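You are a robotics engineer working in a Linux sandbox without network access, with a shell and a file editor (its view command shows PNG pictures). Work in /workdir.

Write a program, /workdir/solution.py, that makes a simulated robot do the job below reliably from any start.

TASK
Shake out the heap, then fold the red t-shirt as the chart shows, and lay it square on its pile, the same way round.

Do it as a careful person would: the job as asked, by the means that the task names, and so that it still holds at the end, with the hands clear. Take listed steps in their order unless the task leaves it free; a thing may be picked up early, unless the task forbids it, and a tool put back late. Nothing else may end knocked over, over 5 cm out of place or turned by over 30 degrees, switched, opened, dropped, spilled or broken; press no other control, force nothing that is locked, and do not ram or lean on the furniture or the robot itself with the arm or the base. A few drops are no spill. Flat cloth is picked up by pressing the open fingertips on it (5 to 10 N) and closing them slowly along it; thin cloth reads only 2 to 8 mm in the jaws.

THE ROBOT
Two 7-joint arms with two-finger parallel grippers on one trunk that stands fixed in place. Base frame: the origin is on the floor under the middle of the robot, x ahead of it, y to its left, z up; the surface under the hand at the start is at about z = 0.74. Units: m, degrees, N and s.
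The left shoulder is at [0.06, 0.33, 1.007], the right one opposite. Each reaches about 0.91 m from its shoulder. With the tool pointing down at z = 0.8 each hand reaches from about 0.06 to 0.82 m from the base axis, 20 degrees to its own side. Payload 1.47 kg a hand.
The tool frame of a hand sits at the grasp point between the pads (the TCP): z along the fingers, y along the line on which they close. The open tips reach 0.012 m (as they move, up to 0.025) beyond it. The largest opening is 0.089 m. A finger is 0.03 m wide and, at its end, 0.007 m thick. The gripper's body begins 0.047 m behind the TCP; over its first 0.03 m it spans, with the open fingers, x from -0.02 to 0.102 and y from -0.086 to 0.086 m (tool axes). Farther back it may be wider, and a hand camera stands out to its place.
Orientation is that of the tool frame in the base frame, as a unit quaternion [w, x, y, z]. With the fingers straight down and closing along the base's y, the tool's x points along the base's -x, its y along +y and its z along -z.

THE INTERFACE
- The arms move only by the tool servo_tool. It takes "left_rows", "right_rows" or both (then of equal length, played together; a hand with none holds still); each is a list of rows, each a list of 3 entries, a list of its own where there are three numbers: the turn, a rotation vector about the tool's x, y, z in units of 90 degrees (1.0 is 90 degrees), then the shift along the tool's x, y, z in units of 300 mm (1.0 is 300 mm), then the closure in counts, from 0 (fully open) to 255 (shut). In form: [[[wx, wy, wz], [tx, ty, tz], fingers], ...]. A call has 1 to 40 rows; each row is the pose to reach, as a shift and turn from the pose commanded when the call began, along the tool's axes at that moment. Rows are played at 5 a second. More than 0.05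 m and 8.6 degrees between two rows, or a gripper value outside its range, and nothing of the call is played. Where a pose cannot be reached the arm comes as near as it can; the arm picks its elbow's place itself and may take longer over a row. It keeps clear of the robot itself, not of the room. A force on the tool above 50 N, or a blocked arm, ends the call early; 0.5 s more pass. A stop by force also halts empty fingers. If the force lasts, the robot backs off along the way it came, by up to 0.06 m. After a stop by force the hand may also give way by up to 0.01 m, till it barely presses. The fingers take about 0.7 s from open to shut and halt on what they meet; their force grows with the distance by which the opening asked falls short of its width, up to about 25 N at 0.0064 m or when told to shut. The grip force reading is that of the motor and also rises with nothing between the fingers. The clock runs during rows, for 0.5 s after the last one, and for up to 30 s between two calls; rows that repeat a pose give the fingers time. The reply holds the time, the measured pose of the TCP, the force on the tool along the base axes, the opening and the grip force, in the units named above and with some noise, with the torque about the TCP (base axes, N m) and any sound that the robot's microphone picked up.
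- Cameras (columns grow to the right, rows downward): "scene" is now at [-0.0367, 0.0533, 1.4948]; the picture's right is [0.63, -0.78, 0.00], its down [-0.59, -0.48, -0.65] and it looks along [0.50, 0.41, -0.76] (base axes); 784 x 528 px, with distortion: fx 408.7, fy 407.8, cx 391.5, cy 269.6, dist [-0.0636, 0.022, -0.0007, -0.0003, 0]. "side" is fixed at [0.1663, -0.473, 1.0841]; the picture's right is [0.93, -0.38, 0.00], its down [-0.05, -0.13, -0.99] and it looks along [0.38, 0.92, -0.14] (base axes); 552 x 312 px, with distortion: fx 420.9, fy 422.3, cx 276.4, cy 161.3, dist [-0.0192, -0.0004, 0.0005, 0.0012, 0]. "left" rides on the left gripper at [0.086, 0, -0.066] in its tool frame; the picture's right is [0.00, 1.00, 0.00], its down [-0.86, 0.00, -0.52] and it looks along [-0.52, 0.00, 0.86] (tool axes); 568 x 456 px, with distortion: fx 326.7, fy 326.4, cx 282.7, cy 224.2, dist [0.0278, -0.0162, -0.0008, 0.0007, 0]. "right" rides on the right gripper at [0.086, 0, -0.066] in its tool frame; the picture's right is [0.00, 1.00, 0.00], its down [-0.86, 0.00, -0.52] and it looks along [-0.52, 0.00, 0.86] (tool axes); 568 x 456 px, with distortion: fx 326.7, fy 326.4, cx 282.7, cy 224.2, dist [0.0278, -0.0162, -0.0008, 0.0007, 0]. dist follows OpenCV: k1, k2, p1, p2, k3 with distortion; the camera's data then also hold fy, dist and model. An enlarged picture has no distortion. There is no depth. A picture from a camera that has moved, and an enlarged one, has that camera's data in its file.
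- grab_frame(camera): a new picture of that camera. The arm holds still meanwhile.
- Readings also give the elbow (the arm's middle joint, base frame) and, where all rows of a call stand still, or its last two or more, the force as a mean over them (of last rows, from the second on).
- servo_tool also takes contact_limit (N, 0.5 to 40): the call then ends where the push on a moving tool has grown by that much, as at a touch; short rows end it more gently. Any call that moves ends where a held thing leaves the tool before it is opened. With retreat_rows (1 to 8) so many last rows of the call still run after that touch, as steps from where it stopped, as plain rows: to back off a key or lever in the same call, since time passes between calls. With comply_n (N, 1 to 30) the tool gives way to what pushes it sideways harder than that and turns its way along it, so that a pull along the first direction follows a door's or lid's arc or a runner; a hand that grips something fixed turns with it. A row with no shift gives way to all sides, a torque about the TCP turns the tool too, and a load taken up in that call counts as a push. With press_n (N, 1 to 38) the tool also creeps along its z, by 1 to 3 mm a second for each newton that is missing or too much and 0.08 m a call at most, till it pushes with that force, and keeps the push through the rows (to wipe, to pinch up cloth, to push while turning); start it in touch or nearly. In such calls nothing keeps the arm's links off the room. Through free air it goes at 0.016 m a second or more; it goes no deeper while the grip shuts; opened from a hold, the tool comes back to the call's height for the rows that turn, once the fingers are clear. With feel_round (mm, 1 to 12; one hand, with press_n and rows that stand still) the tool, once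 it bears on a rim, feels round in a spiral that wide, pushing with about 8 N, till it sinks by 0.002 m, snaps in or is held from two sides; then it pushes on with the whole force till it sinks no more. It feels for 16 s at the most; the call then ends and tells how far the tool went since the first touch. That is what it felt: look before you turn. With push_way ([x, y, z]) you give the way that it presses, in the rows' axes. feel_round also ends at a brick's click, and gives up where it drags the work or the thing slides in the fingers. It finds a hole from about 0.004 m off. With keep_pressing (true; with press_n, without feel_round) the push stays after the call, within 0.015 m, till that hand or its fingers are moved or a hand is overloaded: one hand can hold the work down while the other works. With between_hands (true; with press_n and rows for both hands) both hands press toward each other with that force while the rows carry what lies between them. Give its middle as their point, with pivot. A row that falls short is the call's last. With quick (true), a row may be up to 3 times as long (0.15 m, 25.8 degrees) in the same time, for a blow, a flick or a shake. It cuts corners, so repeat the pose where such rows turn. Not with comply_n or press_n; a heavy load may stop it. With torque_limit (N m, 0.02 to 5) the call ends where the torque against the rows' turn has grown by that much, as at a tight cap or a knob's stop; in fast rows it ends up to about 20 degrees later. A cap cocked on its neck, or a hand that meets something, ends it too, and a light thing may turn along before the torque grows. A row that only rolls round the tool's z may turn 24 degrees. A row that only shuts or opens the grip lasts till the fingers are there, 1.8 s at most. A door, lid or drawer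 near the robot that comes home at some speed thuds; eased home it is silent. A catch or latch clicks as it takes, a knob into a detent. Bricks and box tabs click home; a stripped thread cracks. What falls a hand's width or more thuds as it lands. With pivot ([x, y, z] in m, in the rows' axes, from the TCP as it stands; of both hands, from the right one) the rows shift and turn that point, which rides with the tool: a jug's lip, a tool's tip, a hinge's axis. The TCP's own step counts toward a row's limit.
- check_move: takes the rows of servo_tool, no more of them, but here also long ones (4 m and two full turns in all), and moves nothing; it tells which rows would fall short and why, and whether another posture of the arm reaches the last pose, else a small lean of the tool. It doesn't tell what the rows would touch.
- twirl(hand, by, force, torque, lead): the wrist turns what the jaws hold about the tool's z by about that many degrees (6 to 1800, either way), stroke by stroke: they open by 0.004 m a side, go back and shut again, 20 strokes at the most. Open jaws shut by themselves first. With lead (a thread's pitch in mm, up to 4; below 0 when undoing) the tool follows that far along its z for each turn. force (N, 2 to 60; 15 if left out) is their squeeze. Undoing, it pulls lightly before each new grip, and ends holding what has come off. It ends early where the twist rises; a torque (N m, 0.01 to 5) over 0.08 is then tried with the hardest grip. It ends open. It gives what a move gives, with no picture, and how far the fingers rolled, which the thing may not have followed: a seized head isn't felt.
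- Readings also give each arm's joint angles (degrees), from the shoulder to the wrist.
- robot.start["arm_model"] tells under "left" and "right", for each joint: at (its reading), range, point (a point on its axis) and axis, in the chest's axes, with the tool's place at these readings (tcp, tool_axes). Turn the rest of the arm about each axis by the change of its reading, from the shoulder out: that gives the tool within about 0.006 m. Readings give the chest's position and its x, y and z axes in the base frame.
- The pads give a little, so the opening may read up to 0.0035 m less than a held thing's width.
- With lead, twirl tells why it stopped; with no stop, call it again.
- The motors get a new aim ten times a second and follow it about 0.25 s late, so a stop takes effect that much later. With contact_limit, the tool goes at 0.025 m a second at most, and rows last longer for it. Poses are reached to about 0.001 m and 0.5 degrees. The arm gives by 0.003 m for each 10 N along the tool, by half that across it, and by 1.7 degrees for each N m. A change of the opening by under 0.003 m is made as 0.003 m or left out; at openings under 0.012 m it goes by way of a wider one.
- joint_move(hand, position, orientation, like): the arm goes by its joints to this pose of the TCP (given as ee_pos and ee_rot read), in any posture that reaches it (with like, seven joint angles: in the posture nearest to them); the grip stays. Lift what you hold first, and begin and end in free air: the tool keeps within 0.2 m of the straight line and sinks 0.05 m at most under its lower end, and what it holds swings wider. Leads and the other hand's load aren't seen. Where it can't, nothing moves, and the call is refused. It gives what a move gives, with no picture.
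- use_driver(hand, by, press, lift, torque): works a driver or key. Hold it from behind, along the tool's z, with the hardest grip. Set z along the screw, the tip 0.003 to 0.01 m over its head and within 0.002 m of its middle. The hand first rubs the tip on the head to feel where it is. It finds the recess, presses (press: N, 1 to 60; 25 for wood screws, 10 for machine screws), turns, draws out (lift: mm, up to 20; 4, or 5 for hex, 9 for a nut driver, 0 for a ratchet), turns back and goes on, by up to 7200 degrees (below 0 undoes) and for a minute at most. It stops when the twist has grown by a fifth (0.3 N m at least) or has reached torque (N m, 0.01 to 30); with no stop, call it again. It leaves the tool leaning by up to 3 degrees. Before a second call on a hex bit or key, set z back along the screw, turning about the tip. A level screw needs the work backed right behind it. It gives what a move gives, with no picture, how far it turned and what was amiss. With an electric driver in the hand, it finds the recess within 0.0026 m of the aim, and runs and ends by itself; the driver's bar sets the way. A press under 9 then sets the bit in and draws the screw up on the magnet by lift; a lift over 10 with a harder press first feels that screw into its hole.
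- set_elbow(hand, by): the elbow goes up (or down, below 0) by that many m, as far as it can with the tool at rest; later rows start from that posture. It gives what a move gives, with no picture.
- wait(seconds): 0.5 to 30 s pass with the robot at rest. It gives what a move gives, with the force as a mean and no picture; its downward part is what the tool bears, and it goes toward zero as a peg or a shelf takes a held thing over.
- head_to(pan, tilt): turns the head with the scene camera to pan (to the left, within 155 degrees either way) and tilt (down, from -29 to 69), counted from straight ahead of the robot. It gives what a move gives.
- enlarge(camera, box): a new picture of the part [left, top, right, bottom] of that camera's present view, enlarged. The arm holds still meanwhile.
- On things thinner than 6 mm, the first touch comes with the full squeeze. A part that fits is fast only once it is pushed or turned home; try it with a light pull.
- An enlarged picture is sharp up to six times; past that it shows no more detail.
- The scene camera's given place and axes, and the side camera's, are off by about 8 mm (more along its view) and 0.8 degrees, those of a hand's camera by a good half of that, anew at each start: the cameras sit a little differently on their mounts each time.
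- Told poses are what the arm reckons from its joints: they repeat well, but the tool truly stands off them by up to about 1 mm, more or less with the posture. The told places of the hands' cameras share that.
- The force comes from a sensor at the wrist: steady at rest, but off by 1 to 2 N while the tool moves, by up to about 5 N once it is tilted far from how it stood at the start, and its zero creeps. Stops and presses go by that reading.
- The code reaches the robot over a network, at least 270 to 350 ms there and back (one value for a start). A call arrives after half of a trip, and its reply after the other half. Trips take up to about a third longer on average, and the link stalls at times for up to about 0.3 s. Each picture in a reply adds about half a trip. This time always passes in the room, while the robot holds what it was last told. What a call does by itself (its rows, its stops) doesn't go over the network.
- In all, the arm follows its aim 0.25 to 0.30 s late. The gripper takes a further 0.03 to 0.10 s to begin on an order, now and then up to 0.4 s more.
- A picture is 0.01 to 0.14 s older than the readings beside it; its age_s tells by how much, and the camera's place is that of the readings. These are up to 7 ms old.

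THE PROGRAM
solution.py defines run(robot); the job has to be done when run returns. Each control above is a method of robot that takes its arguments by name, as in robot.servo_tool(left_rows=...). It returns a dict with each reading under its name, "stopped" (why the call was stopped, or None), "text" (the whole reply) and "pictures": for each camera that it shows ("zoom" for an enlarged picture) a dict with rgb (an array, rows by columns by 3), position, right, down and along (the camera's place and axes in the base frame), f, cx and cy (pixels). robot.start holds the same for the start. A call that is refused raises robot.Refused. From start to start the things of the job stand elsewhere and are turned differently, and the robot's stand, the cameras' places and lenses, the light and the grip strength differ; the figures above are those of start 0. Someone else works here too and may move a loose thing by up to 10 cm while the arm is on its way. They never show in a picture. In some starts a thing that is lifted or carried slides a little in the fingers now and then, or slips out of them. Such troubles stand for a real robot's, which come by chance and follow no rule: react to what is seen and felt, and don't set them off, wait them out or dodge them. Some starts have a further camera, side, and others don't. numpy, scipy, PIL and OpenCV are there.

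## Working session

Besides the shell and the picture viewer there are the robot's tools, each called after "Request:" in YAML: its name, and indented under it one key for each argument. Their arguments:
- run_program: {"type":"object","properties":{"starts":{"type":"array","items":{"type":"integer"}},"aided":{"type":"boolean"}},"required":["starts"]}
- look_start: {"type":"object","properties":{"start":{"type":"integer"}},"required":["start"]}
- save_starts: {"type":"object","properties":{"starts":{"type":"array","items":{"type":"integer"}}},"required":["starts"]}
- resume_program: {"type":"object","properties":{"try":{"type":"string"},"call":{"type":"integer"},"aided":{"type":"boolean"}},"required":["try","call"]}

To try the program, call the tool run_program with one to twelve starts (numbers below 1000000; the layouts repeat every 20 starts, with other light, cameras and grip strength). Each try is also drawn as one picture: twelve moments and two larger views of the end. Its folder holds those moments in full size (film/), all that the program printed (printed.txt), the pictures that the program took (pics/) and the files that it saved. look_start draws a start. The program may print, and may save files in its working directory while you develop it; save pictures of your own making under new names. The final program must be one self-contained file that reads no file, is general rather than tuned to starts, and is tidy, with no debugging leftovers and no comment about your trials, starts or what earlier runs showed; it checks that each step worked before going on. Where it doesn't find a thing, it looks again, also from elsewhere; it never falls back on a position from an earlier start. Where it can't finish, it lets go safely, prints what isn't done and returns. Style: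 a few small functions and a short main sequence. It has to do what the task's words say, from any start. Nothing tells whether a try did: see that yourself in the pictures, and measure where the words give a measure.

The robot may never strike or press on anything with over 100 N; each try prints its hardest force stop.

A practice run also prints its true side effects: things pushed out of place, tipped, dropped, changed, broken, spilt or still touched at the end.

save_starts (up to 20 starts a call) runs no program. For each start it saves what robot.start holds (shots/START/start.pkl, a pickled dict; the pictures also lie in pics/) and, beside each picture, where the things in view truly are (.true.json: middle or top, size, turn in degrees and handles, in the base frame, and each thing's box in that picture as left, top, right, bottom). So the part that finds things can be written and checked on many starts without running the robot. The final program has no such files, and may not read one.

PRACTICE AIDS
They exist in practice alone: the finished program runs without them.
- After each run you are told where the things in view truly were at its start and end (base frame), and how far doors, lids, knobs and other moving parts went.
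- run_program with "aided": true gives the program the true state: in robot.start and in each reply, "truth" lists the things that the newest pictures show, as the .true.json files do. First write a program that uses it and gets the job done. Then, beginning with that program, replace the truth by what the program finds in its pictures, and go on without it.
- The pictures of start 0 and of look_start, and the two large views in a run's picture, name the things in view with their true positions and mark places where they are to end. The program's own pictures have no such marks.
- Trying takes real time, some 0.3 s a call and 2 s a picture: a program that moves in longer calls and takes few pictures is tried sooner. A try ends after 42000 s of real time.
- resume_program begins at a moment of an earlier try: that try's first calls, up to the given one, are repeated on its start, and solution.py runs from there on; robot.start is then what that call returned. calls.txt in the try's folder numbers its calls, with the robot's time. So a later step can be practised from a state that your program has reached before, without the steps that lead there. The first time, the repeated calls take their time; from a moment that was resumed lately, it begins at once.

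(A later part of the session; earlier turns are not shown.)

View /workdir/dev/m1.png

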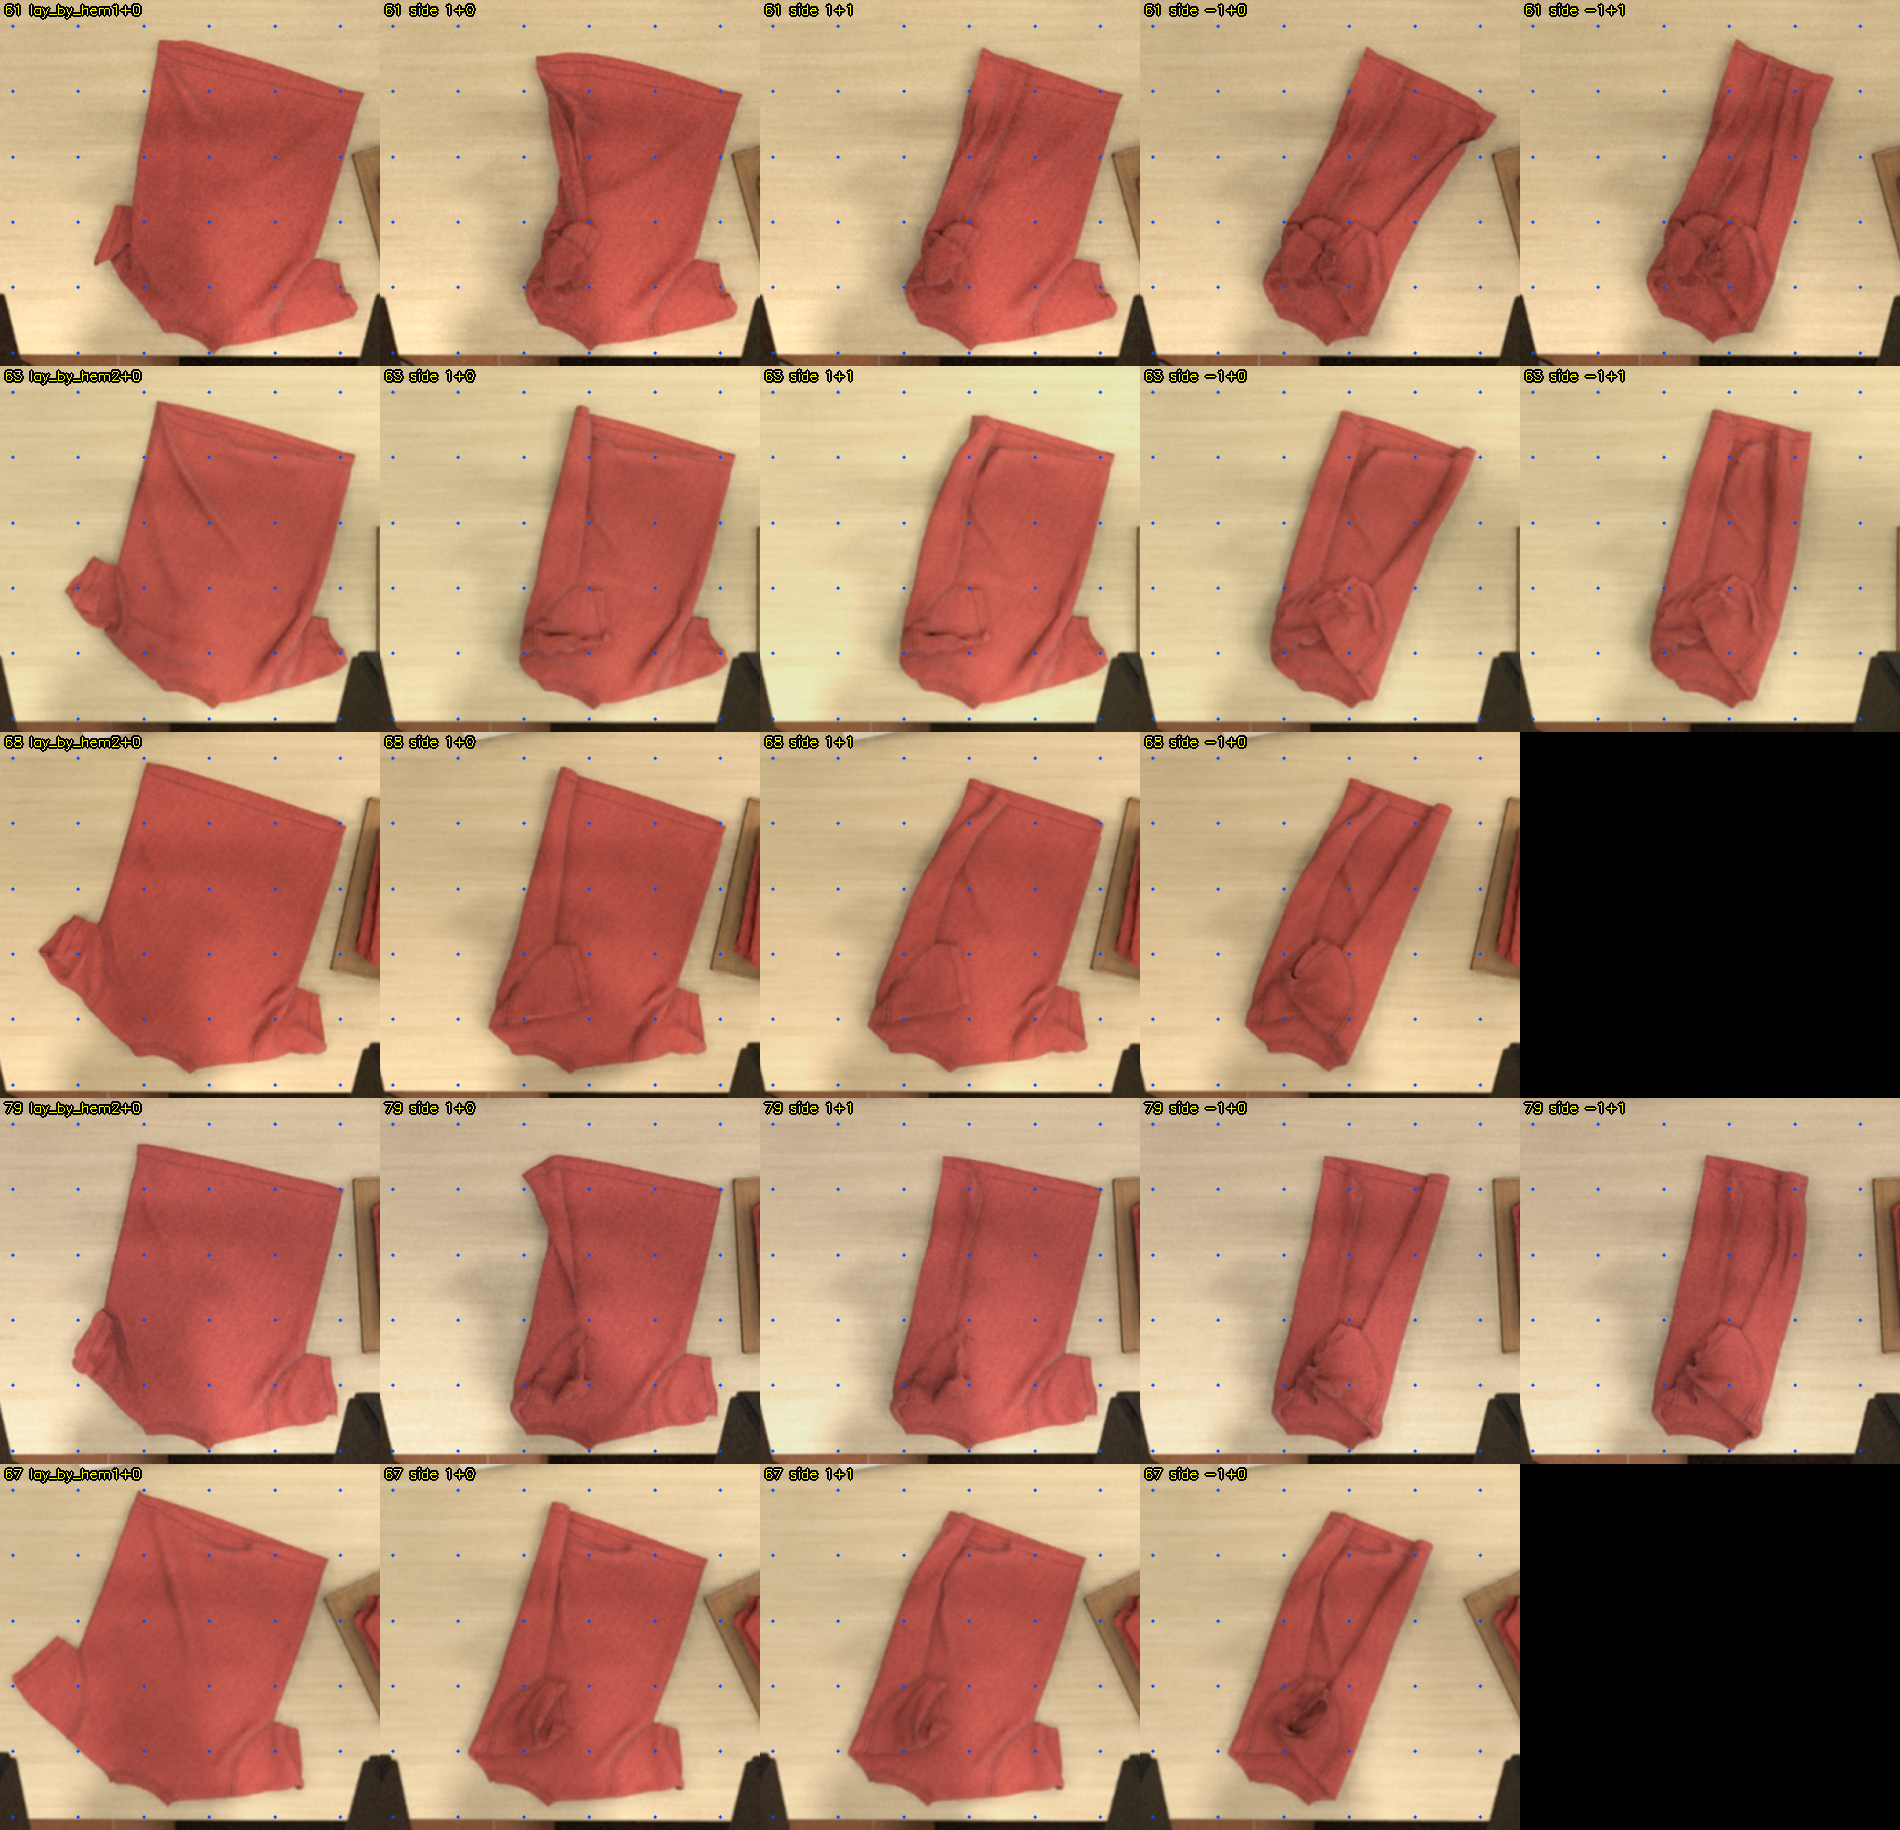

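```bash
cd /workdir; ls dev dev/p; cat dev/mk.sh; wc -l dev/p/*.py; cat dev/p/a_motion.py
```

```text
dev:
al.py
cf.py
cloth.py
e1.py
e2.py
e3.py
e4.py
en.py
grid.py
heap0.npy
heap1.npy
heap200.npy
heap201.npy
hems.pkl
hm.py
jit.py
kin.py
ld.py
lg.sh
lib.py
m1.png
m2.png
mk.sh
mock.py
mock0.py
mont.py
mv.py
near.py
near2.py
near3.py
nk.py
old
ov.py
p
pin.py
pl.py
sm.sh
st.py
t.py
t_face.py
t_face2.py
t_face3.py
t_rec.py
t_step.py
tv.py
vis.py

dev/p:
a_motion.py
b_sight.py
c_job.py
v.py
x.py
z_dev.py
#!/bin/bash
cd /workdir/dev/p; cat a_motion.py b_sight.py c_job.py z_dev.py v.py > ${1:-/workdir/solution.py}
  175 dev/p/a_motion.py
  254 dev/p/b_sight.py
  483 dev/p/c_job.py
    5 dev/p/v.py
   62 dev/p/x.py
   28 dev/p/z_dev.py
 1007 total
"""Shake out a heaped t-shirt, fold it as the chart shows and lay it on its pile."""
from collections import namedtuple

import cv2
import numpy as np
from scipy import ndimage, optimize
from scipy.spatial.transform import Rotation, Slerp

HANDS = ('left', 'right')
SIGN = {'left': 1, 'right': -1}
SHOULDER = {'left': np.array([0.06, 0.33, 1.007]), 'right': np.array([0.06, -0.33, 1.007])}
TABLE = 0.74
DOWN = Rotation.from_euler('x', 180, degrees=True)
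WRIST, WRIST_REACH = 0.26, (0.24, 0.69)
GRIP_COUNTS = [255, 210, 170, 130, 80, 0]
GRIP_GAP = [0.0, 0.0155, 0.0296, 0.0435, 0.061, 0.089]
GRIP_TIP = [0.0245, 0.0253, 0.0249, 0.0237, 0.0208, 0.0122]

Pose = namedtuple('Pose', 'tip rot gap')


class Setback(Exception):
    """A step did not go as planned."""


def unit(angle):
    return np.array([np.cos(np.radians(angle)), np.sin(np.radians(angle))])


def bearing(vector):
    return float(np.degrees(np.arctan2(vector[1], vector[0])))


def wrap(angle, period=360):
    return (angle + period / 2) % period - period / 2


def norm(vector):
    return np.linalg.norm(vector, axis=-1)


def leaning(toward, angle):
    """The turn that swings downward fingers by angle toward that bearing."""
    return Rotation.from_rotvec(np.r_[unit(toward - 90), 0] * angle, degrees=True)


def radial(hand, xy):
    return bearing(xy[:2] - SHOULDER[hand][:2])


def lean_needed(hand, tip, rot=DOWN):
    """How far the fingers must lean away from the shoulder (or toward it, below 0) for the wrist to reach."""
    leans = np.array(sorted(range(-30, 76), key=abs))
    wrists = tip - leaning(radial(hand, tip), leans[:, None]).apply(rot.apply([0, 0, WRIST]))
    reach = norm(wrists - SHOULDER[hand])
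    return leans[np.argmin(np.abs(reach - np.clip(reach, *WRIST_REACH)))]


def clear_of_left_arm(tip, rot):
    """Leans the right hand so that its wrist keeps off the left arm's foot."""
    to_foot = SHOULDER['left'] - tip + rot.apply([0, 0, WRIST])
    room = norm([*to_foot[:2], min(to_foot[2] + 0.2, 0)])
    return leaning(bearing(to_foot), np.degrees(max(0.215 - room, 0) / WRIST)) * rot


def pose(hand, xy, height, heading, gap=0.0, toward=0.0, lean=0.0):
    """Fingertips at height over the table, the camera's side at heading, leaning as asked and as reach needs."""
    tip = np.r_[xy, TABLE + height]
    rot = leaning(toward, lean) * Rotation.from_euler('z', heading, degrees=True) * DOWN
    rot = leaning(radial(hand, tip), lean_needed(hand, tip, rot)) * rot
    if hand == 'right':
        rot = clear_of_left_arm(tip, rot)
    across, along = np.abs(rot.as_matrix()[2, :2])
    return Pose(tip + [0, 0, 0.011 * across + (gap / 2 + 0.007) * along], rot, gap)


def above(hand, x, y, height, gap=0.0, lean=0.0):
    """An easy pose for the arm over that point, leaning to the left if asked."""
    xy = np.array([x, y])
    return pose(hand, xy, height, radial(hand, xy), gap, 90, lean)


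def tcp(p):
    return p.tip - p.rot.apply([0, 0, np.interp(p.gap, GRIP_GAP, GRIP_TIP)])


def shifted(p, by, gap=None):
    return Pose(p.tip + by, p.rot, p.gap if gap is None else gap)


class Arms:
    """Plays paths given in the base frame and keeps track of the commanded poses."""

    def __init__(self, robot):
        self.robot, self.state = robot, robot.start
        self.at = {hand: Pose(None, None, GRIP_GAP[-1]) for hand in HANDS}
        self.resync(HANDS)

    def measured(self, hand):
        rot, gap = Rotation.from_quat(np.roll(self.state[hand + '_ee_rot'], -1)), self.at[hand].gap
        return Pose(self.state[hand + '_ee_pos'] + rot.apply([0, 0, np.interp(gap, GRIP_GAP, GRIP_TIP)]), rot, gap)

    def resync(self, hands):
        self.at.update({hand: self.measured(hand) for hand in hands})

    def force(self, hand):
        return np.array(self.state[hand + '_ft_force'])

    def holds(self, hand):
        return self.at[hand].gap == 0 and 0.0004 < self.state[hand + '_opening'] < 0.028

    def jump(self, hand, goal):
        """Goes to the goal by the joints, ending with the elbow up."""
        self.state = self.robot.joint_move(hand=hand, position=tcp(goal).tolist(), orientation=np.roll(goal.rot.as_quat(), 1).tolist(),
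                                           like=[-20 * SIGN[hand], -20, 0, 100, 0, 80, 0])
        self.resync([hand])
        log('  jump', hand, self.state['time'], np.round(self.state[hand + '_joint angles']))  # DEV

    def raise_elbows(self):
        for hand in HANDS:
            if abs(self.state[hand + '_joint angles'][2]) > 30:
                try:
                    self.jump(hand, self.at[hand])
                except self.robot.Refused as why:
                    log('  jump refused', str(why)[:200])  # DEV
                    pass

    def steps(self, legs, speed):
        """Cuts legs ({hand: Pose}, optionally with 'speed' or 'rows') into rows of 0.2 s."""
        now = {hand: self.at[hand] for hand in HANDS if any(hand in leg for leg in legs)}
        path = []
        for leg in legs:
            goal = {hand: leg.get(hand, now[hand]) for hand in now}
            length = max(max(norm(tcp(goal[h]) - tcp(now[h])), 0.34 * (goal[h].rot * now[h].rot.inv()).magnitude())
                         for h in now)
            count = max(leg.get('rows', 1), int(np.ceil(5 * length / leg.get('speed', speed))))
            turns = {h: Slerp([0, 1], Rotation.concatenate([now[h].rot, goal[h].rot])) for h in now}
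            path += [{h: Pose(now[h].tip * (1 - t) + goal[h].tip * t, turns[h](t), now[h].gap * (1 - t) + goal[h].gap * t)
                      for h in now} for t in np.arange(1, count + 1) / count]
            now = goal
        return path

    def move(self, *legs, speed=0.22):
        path = self.steps(legs, speed)
        for first in range(0, len(path), 40):
            self.play(path[first:first + 40])

    def play(self, path):
        call = {}
        for hand in path[0]:
            poses = [self.at[hand]] + [step[hand] for step in path]
            back = poses[0].rot.inv()
            call[hand + '_rows'] = [[((back * p.rot).as_rotvec(degrees=True) / 90).tolist(),
                                     (back.apply(tcp(p) - tcp(poses[0])) / 0.3).tolist(),
                                     round(float(np.interp(p.gap, GRIP_GAP, GRIP_COUNTS)))] for p in poses[1:]]
            if any(norm(tcp(a) - tcp(b)) > 0.0495 or (a.rot * b.rot.inv()).magnitude() > 0.148 for a, b in zip(poses, poses[1:])):
                call['quick'] = True
        self.state = self.robot.servo_tool(**call)
        self.at.update(path[-1])
        astray = max(norm(self.measured(hand).tip - self.at[hand].tip) for hand in path[0]) > 0.025
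        note(self, path, call, astray)  # DEV
        self.resync([hand for hand in path[0] if self.state['stopped'] or astray or self.at[hand].tip[2] > TABLE + 0.1])
        if self.state['stopped'] or astray:
            raise Setback(self.state['stopped'] or 'a move fell short')

    def feel_down(self, poses):
        """Lowers the hands from these poses in small steps till each bears on something; gives poses that press with about 8 N."""
        free = {hand: self.force(hand)[2] for hand in poses}
        for _ in range(16):
            self.move({**poses, 'rows': 2})
            push = {hand: self.force(hand)[2] - free[hand] for hand in poses}
            poses = {hand: shifted(p, [0, 0, np.clip((push[hand] - 8) / 3000, -0.0025, 0.006)]) for hand, p in poses.items()}
            if min(push.values()) > 1.5:
                return poses
        raise Setback('nothing is felt under the fingers')
```

```bash
cd /workdir; cat dev/p/b_sight.py
```

```text
# ---------------------------------------------------------------- seeing

CELL = 0.002
PLAN = np.dstack(np.meshgrid(np.arange(0.12, 0.86, CELL), np.arange(-0.2, 1.0, CELL), indexing='ij'))
CAMERA = np.array([0.086, 0.0, -0.09])
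FOLDED = np.array([0.22, 0.18])
# Half the shirt's outline, as (down from the collar, out from the middle).
NECK, SHOULDER_END, CUFF_TOP, CUFF_FOOT, ARMPIT, HEM = HALF_OUTLINE = np.array(
    [(0.0, 0.047), (0.035, 0.125), (0.105, 0.228), (0.188, 0.176), (0.168, 0.15), (0.425, 0.15)])
OUTLINE = np.vstack([[(0.014, 0.0)], HALF_OUTLINE, HALF_OUTLINE[::-1] * [1, -1]])


class Frame(namedtuple('Frame', 'origin angle')):
    """A place and direction on the table; its own points are (along, to the left)."""

    def world(self, points):
        return self.origin + np.asarray(points) @ [unit(self.angle), unit(self.angle + 90)]

    def own(self, points):
        return (points - self.origin) @ np.transpose([unit(self.angle), unit(self.angle + 90)])


def project(picture, points, skew=(0.0, 0.0)):
    """Pixels of base-frame points; skew is the error of the camera's aim."""
    local = (points - picture['position']) @ np.transpose([picture['right'], picture['down'], picture['along']])
    local = local @ Rotation.from_rotvec([*skew, 0]).as_matrix()
    flat = np.clip(local[..., :2] / np.maximum(local[..., 2:], 1e-3), -1.5, 1.5)
    k1, k2 = picture.get('dist', (0, 0))[:2]
    r2 = np.sum(flat ** 2, -1, keepdims=True)
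    return flat * (1 + k1 * r2 + k2 * r2 ** 2) * [picture['f'], picture.get('fy', picture['f'])] + [picture['cx'], picture['cy']]


def rectify(picture, points, skew=(0.0, 0.0)):
    pixels = project(picture, points, skew).astype(np.float32)
    return cv2.remap(picture['rgb'], pixels, None, cv2.INTER_LINEAR)


def colours(image, blur=0.6):
    return np.moveaxis(cv2.GaussianBlur(image.astype(np.float32), (0, 0), blur), -1, 0)


def red_cloth(image):
    """The mask of the red cloth with the print that it encloses."""
    r, g, b = colours(image)
    red = ndimage.binary_opening((r > 1.9 * g + 3) & (g < 1.45 * b + 6))
    return ndimage.binary_fill_holes(ndimage.binary_closing(red))


def pieces(mask):
    labels, count = ndimage.label(mask)
    return [labels == k for k in range(1, count + 1) if np.sum(labels == k) * CELL ** 2 > 0.004]


def border(mask):
    """The outer edge of a mask as points on the table, anticlockwise."""
    cells = max(cv2.findContours(mask.astype(np.uint8), cv2.RETR_EXTERNAL, cv2.CHAIN_APPROX_NONE)[0], key=len)[:, 0]
    return ndimage.gaussian_filter1d(PLAN[cells[:, 1], cells[:, 0]], 1.0, axis=0, mode='wrap')


def area_of(polygon):
    cells = (polygon - PLAN[0, 0])[:, ::-1] / CELL
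    return cv2.fillPoly(np.zeros(PLAN.shape[:2], np.uint8), [np.round(cells * 16).astype(np.int32)], 1, shift=4) > 0


def depth(mask):
    """Signed distance from the mask's edge, above 0 inside."""
    return CELL * (ndimage.distance_transform_edt(mask) - ndimage.distance_transform_edt(~mask))


def sample(field, points):
    return ndimage.map_coordinates(field, ((points - PLAN[0, 0]) / CELL).T, order=1, mode='nearest')


def along(polygon, step=0.006):
    return np.vstack([np.linspace(a, b, max(int(norm(b - a) / step), 1), endpoint=False)
                      for a, b in zip(polygon, np.roll(polygon, -1, 0))])


def fit_outline(mask, points, guess):
    """The frame in which these points of the outline best follow the mask's edge."""
    field = depth(mask)
    best = optimize.least_squares(lambda p: sample(field, Frame(p[:2], p[2]).world(points)), [*guess.origin, guess.angle],
                                  x_scale=[1, 1, 300], loss='cauchy', f_scale=0.004, diff_step=1e-3).x
    return Frame(best[:2], best[2])


def edge_from(mask, frame, point, way):
    """Where the cloth ends when going that way from the point, all in the frame's own terms."""
    ray = point + np.arange(0, 0.5, 0.001)[:, None] * unit(way)
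    inside = ray[sample(mask * 1.0, frame.world(ray)) > 0.5]
    if not len(inside):
        raise Setback('the shirt is not where it was laid')
    return inside[-1]


def corners(edge, arm=18):
    """Indices of the edge's convex corners, and the angle at every point."""
    ahead, behind = np.roll(edge, -arm, 0) - edge, np.roll(edge, arm, 0) - edge
    angle = np.degrees(np.arctan2(behind[:, 1], behind[:, 0]) - np.arctan2(ahead[:, 1], ahead[:, 0])) % 360
    return np.flatnonzero((angle == ndimage.minimum_filter1d(angle, arm, mode='wrap')) & (angle < 135)), angle


def find_hem(edge):
    """The two square corners with a straight edge of the hem's length between them, if they show."""
    best, found = 0.9, None
    indices = corners(edge)[0]
    for i in indices:
        ring = np.roll(edge, -i, 0)
        for j in (indices - i) % len(edge):
            if not 0.2 < norm(ring[j] - ring[0]) < 0.33 or j > len(edge) / 2:
                continue
            own = Frame(ring[0], bearing(ring[j] - ring[0])).own(ring)
            slants = [bearing(own[-k]) - 90 for k in (25, 55)] + [bearing(own[(j + k) % len(own)] - own[j]) - 90 for k in (25, 55)]
            misfit = abs(own[j, 0] - 2 * HEM[1]) / 0.06 + np.abs(own[:j, 1]).max() / 0.04 + np.abs(slants).sum() / 80
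            if misfit < best:
                best, found = misfit, (ring[0], ring[j])
    log('  hem misfit', round(best, 2), found)  # DEV
    return found


def find_ends(edge, toward=None):
    """Pairs of the outermost corner (toward that bearing, if given) and a corner far from it, the widest pair first."""
    indices, angles = corners(edge)
    sharpness = np.clip(135 - angles, 0, 60) * 0.0004
    score = norm(edge[:, None] - edge) + sharpness
    first = np.argmax(sharpness + (score.max(1) if toward is None else edge @ unit(toward)))
    others = sorted(indices[score[first, indices] > 0.24], key=lambda k: -score[first, k])
    return [edge[[first, other]] for other in (np.argmax(score[first]), *others)]


def find_cuffs(edge, hem):
    """The outermost point on either side, away from the hem."""
    own = Frame(hem[0], bearing(hem[1] - hem[0])).own(edge)
    return edge[[np.argmax(own[:, 0] * side + (own[:, 1] > 0.17)) for side in (-1, 1)]]


def rectangle(frame, size):
    return frame.world(np.array([(1, 1), (-1, 1), (-1, -1), (1, -1)]) * size / 2)


def square_up(mask, angle):
    """Middle frame and size of the smallest rectangle, lying about that way, that holds all but the mask's fringes."""
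    def box(frame):
        low, high = np.percentile(frame.own(PLAN[mask]), [1, 99], axis=0)
        return Frame(frame.world((low + high) / 2), frame.angle), (high - low) / 0.98

    return min((box(Frame(np.zeros(2), angle + turn)) for turn in np.arange(-10, 10.1, 0.5)), key=lambda found: np.prod(found[1]))


class Pile(namedtuple('Pile', 'frame size height')):
    """The top shirt of the pile; the frame points to its collar."""

    def clearance(self):
        return -depth(area_of(rectangle(self.frame, self.size)))


def find_ball(image, area):
    """The middle of the print's yellow ball within that area, or None."""
    g, b = colours(image, 1.0)[1:]
    yellow = (g - b) * ndimage.binary_erosion(area, iterations=7)
    peak = np.unravel_index(np.argmax(yellow), yellow.shape)
    ball = (yellow > 0.6 * yellow[peak]) & (norm(PLAN - PLAN[peak]) < 0.025)
    return PLAN[ball].mean(0) if g[peak] > 1.6 * b[peak] + 10 and 20 < ball.sum() < 200 else None


def folded_shirt(image, near):
    """Frame (toward the collar), size and print's ball of the nearest neat folded shirt lying face up, or None."""
    for piece in sorted(pieces(red_cloth(image)), key=lambda piece: norm(PLAN[piece].mean(0) - near)):
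        hull = cv2.convexHull(border(piece).astype(np.float32))[:, 0]
        centre, size, angle = cv2.minAreaRect(hull)
        size, angle = (size, angle) if size[0] > size[1] else (size[::-1], angle + 90)
        ball = find_ball(image, area_of(hull))
        if ball is not None and np.abs(size - FOLDED).max() < 0.04 and cv2.contourArea(hull) > 0.87 * np.prod(size):
            angle += 180 * ((ball - centre) @ unit(angle) > 0)
            return Frame(np.array(centre), wrap(angle)), np.array(size), ball
    return None


class Eyes:
    """Looks down with the left hand's camera."""

    def __init__(self, arms):
        self.arms, self.skew, self.pile, self.image = arms, (0.0, 0.0), None, None

    def plan(self, picture, height):
        return rectify(picture, np.dstack([PLAN, np.full(PLAN.shape[:2], TABLE + height)]), self.skew)

    def viewpoint(self, xy, height=0.56, heading=0.0):
        view = pose('left', xy, height, heading, GRIP_GAP[-1], heading, 25)
        return pose('left', xy - view.rot.apply(CAMERA)[:2] + 0.05 * unit(heading), height - 0.11, heading, GRIP_GAP[-1], heading, 25)

    def picture(self, view, *first):
        self.arms.move(*first, {'left': view, 'right': PARKED, 'speed': 0.55}, {'rows': 2})
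        reply = self.arms.robot.grab_frame(camera='left')
        log('PIC'); truth_of(reply)  # DEV
        return reply['pictures']['left']

    def find_pile(self):
        for xy in ((0.4, 0.2), (0.4, 0.0), (0.5, 0.55)):
            first = self.picture(self.viewpoint(np.array(xy), 0.62))
            seen = folded_shirt(self.plan(first, 0.05), self.pile.frame.origin if self.pile else xy)
            if seen:
                break
        else:
            raise Setback('the pile is not to be seen')
        middle = seen[0].origin
        pictures = [first] + [self.picture(self.viewpoint(middle, 0.55, radial('left', middle) + turn)) for turn in (-50, 80)]
        found = [folded_shirt(self.plan(picture, 0.05), middle) for picture in pictures]
        if None in found:
            raise Setback('the pile is not to be seen')
        pixels = [project(picture, np.r_[shirt[2], TABLE + 0.05], self.skew) for picture, shirt in zip(pictures, found)]
        solved = optimize.least_squares(
            lambda p: np.ravel([project(picture, p[:3], p[3:]) - pixel for picture, pixel in zip(pictures, pixels)]),
            [*middle, TABLE + 0.05, 0, 0]).x
        self.skew, height = solved[3:], solved[2] - TABLE
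        self.pile = Pile(*folded_shirt(self.plan(pictures[-1], height), middle)[:2], height)
        log('pile', self.pile, 'skew', self.skew)  # DEV

    def loose_shirt(self, xy=(0.42, 0.46), height=0.62, level=0.005):
        """The mask of the shirt on the table as seen from over that place, or None."""
        self.image = self.plan(self.picture(self.viewpoint(np.array(xy), height)), level)
        self.arms.raise_elbows()
        off_pile = self.pile.clearance()
        found = [piece for piece in pieces(red_cloth(self.image) & (off_pile > 0.012) & ~self.shadow()) if off_pile[piece].max() > 0.08]
        return max(found, key=lambda piece: np.sum(off_pile[piece]), default=None)

    def shirt(self, *view):
        """The mask of the shirt on the table, looked for from further places if need be."""
        for place in (view, [(0.44, 0.75)], [(0.44, 0.15)]):
            mask = self.loose_shirt(*place)
            if mask is not None:
                return mask
        raise Setback('the shirt is not to be seen')

    def face_up(self, mask, hem):
        """Whether the part of the print that shows nearest the hem is its broad lettering."""
        r, g, b = colours(self.image)
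        light = (g > 0.55 * r) & (b > 0.5 * r) & (depth(depth(mask) > -0.03) > 0.036)
        across, up = Frame(np.mean(hem, 0), bearing(hem[1] - hem[0])).own(PLAN[ndimage.binary_opening(light)]).T
        across, up = across[np.abs(across) < 0.08], up[np.abs(across) < 0.08]
        log('  print', len(up), len(up) and np.ptp(across[up < up.min() + 0.025]).round(3))  # DEV
        return len(up) > 20 and np.ptp(across[up < up.min() + 0.025]) > 0.066

    def shadow(self):
        """The part of the table that the pile hides from the camera."""
        view = self.arms.at['left']
        eye = view.tip + view.rot.apply(CAMERA)
        top = rectangle(self.pile.frame, self.pile.size + 0.024)
        return area_of(eye[:2] + (top - eye[:2]) / (1 - self.pile.height / (eye[2] - TABLE)))


PARKED = pose('right', np.array([0.4, -0.22]), 0.33, 20, GRIP_GAP[-1])
```

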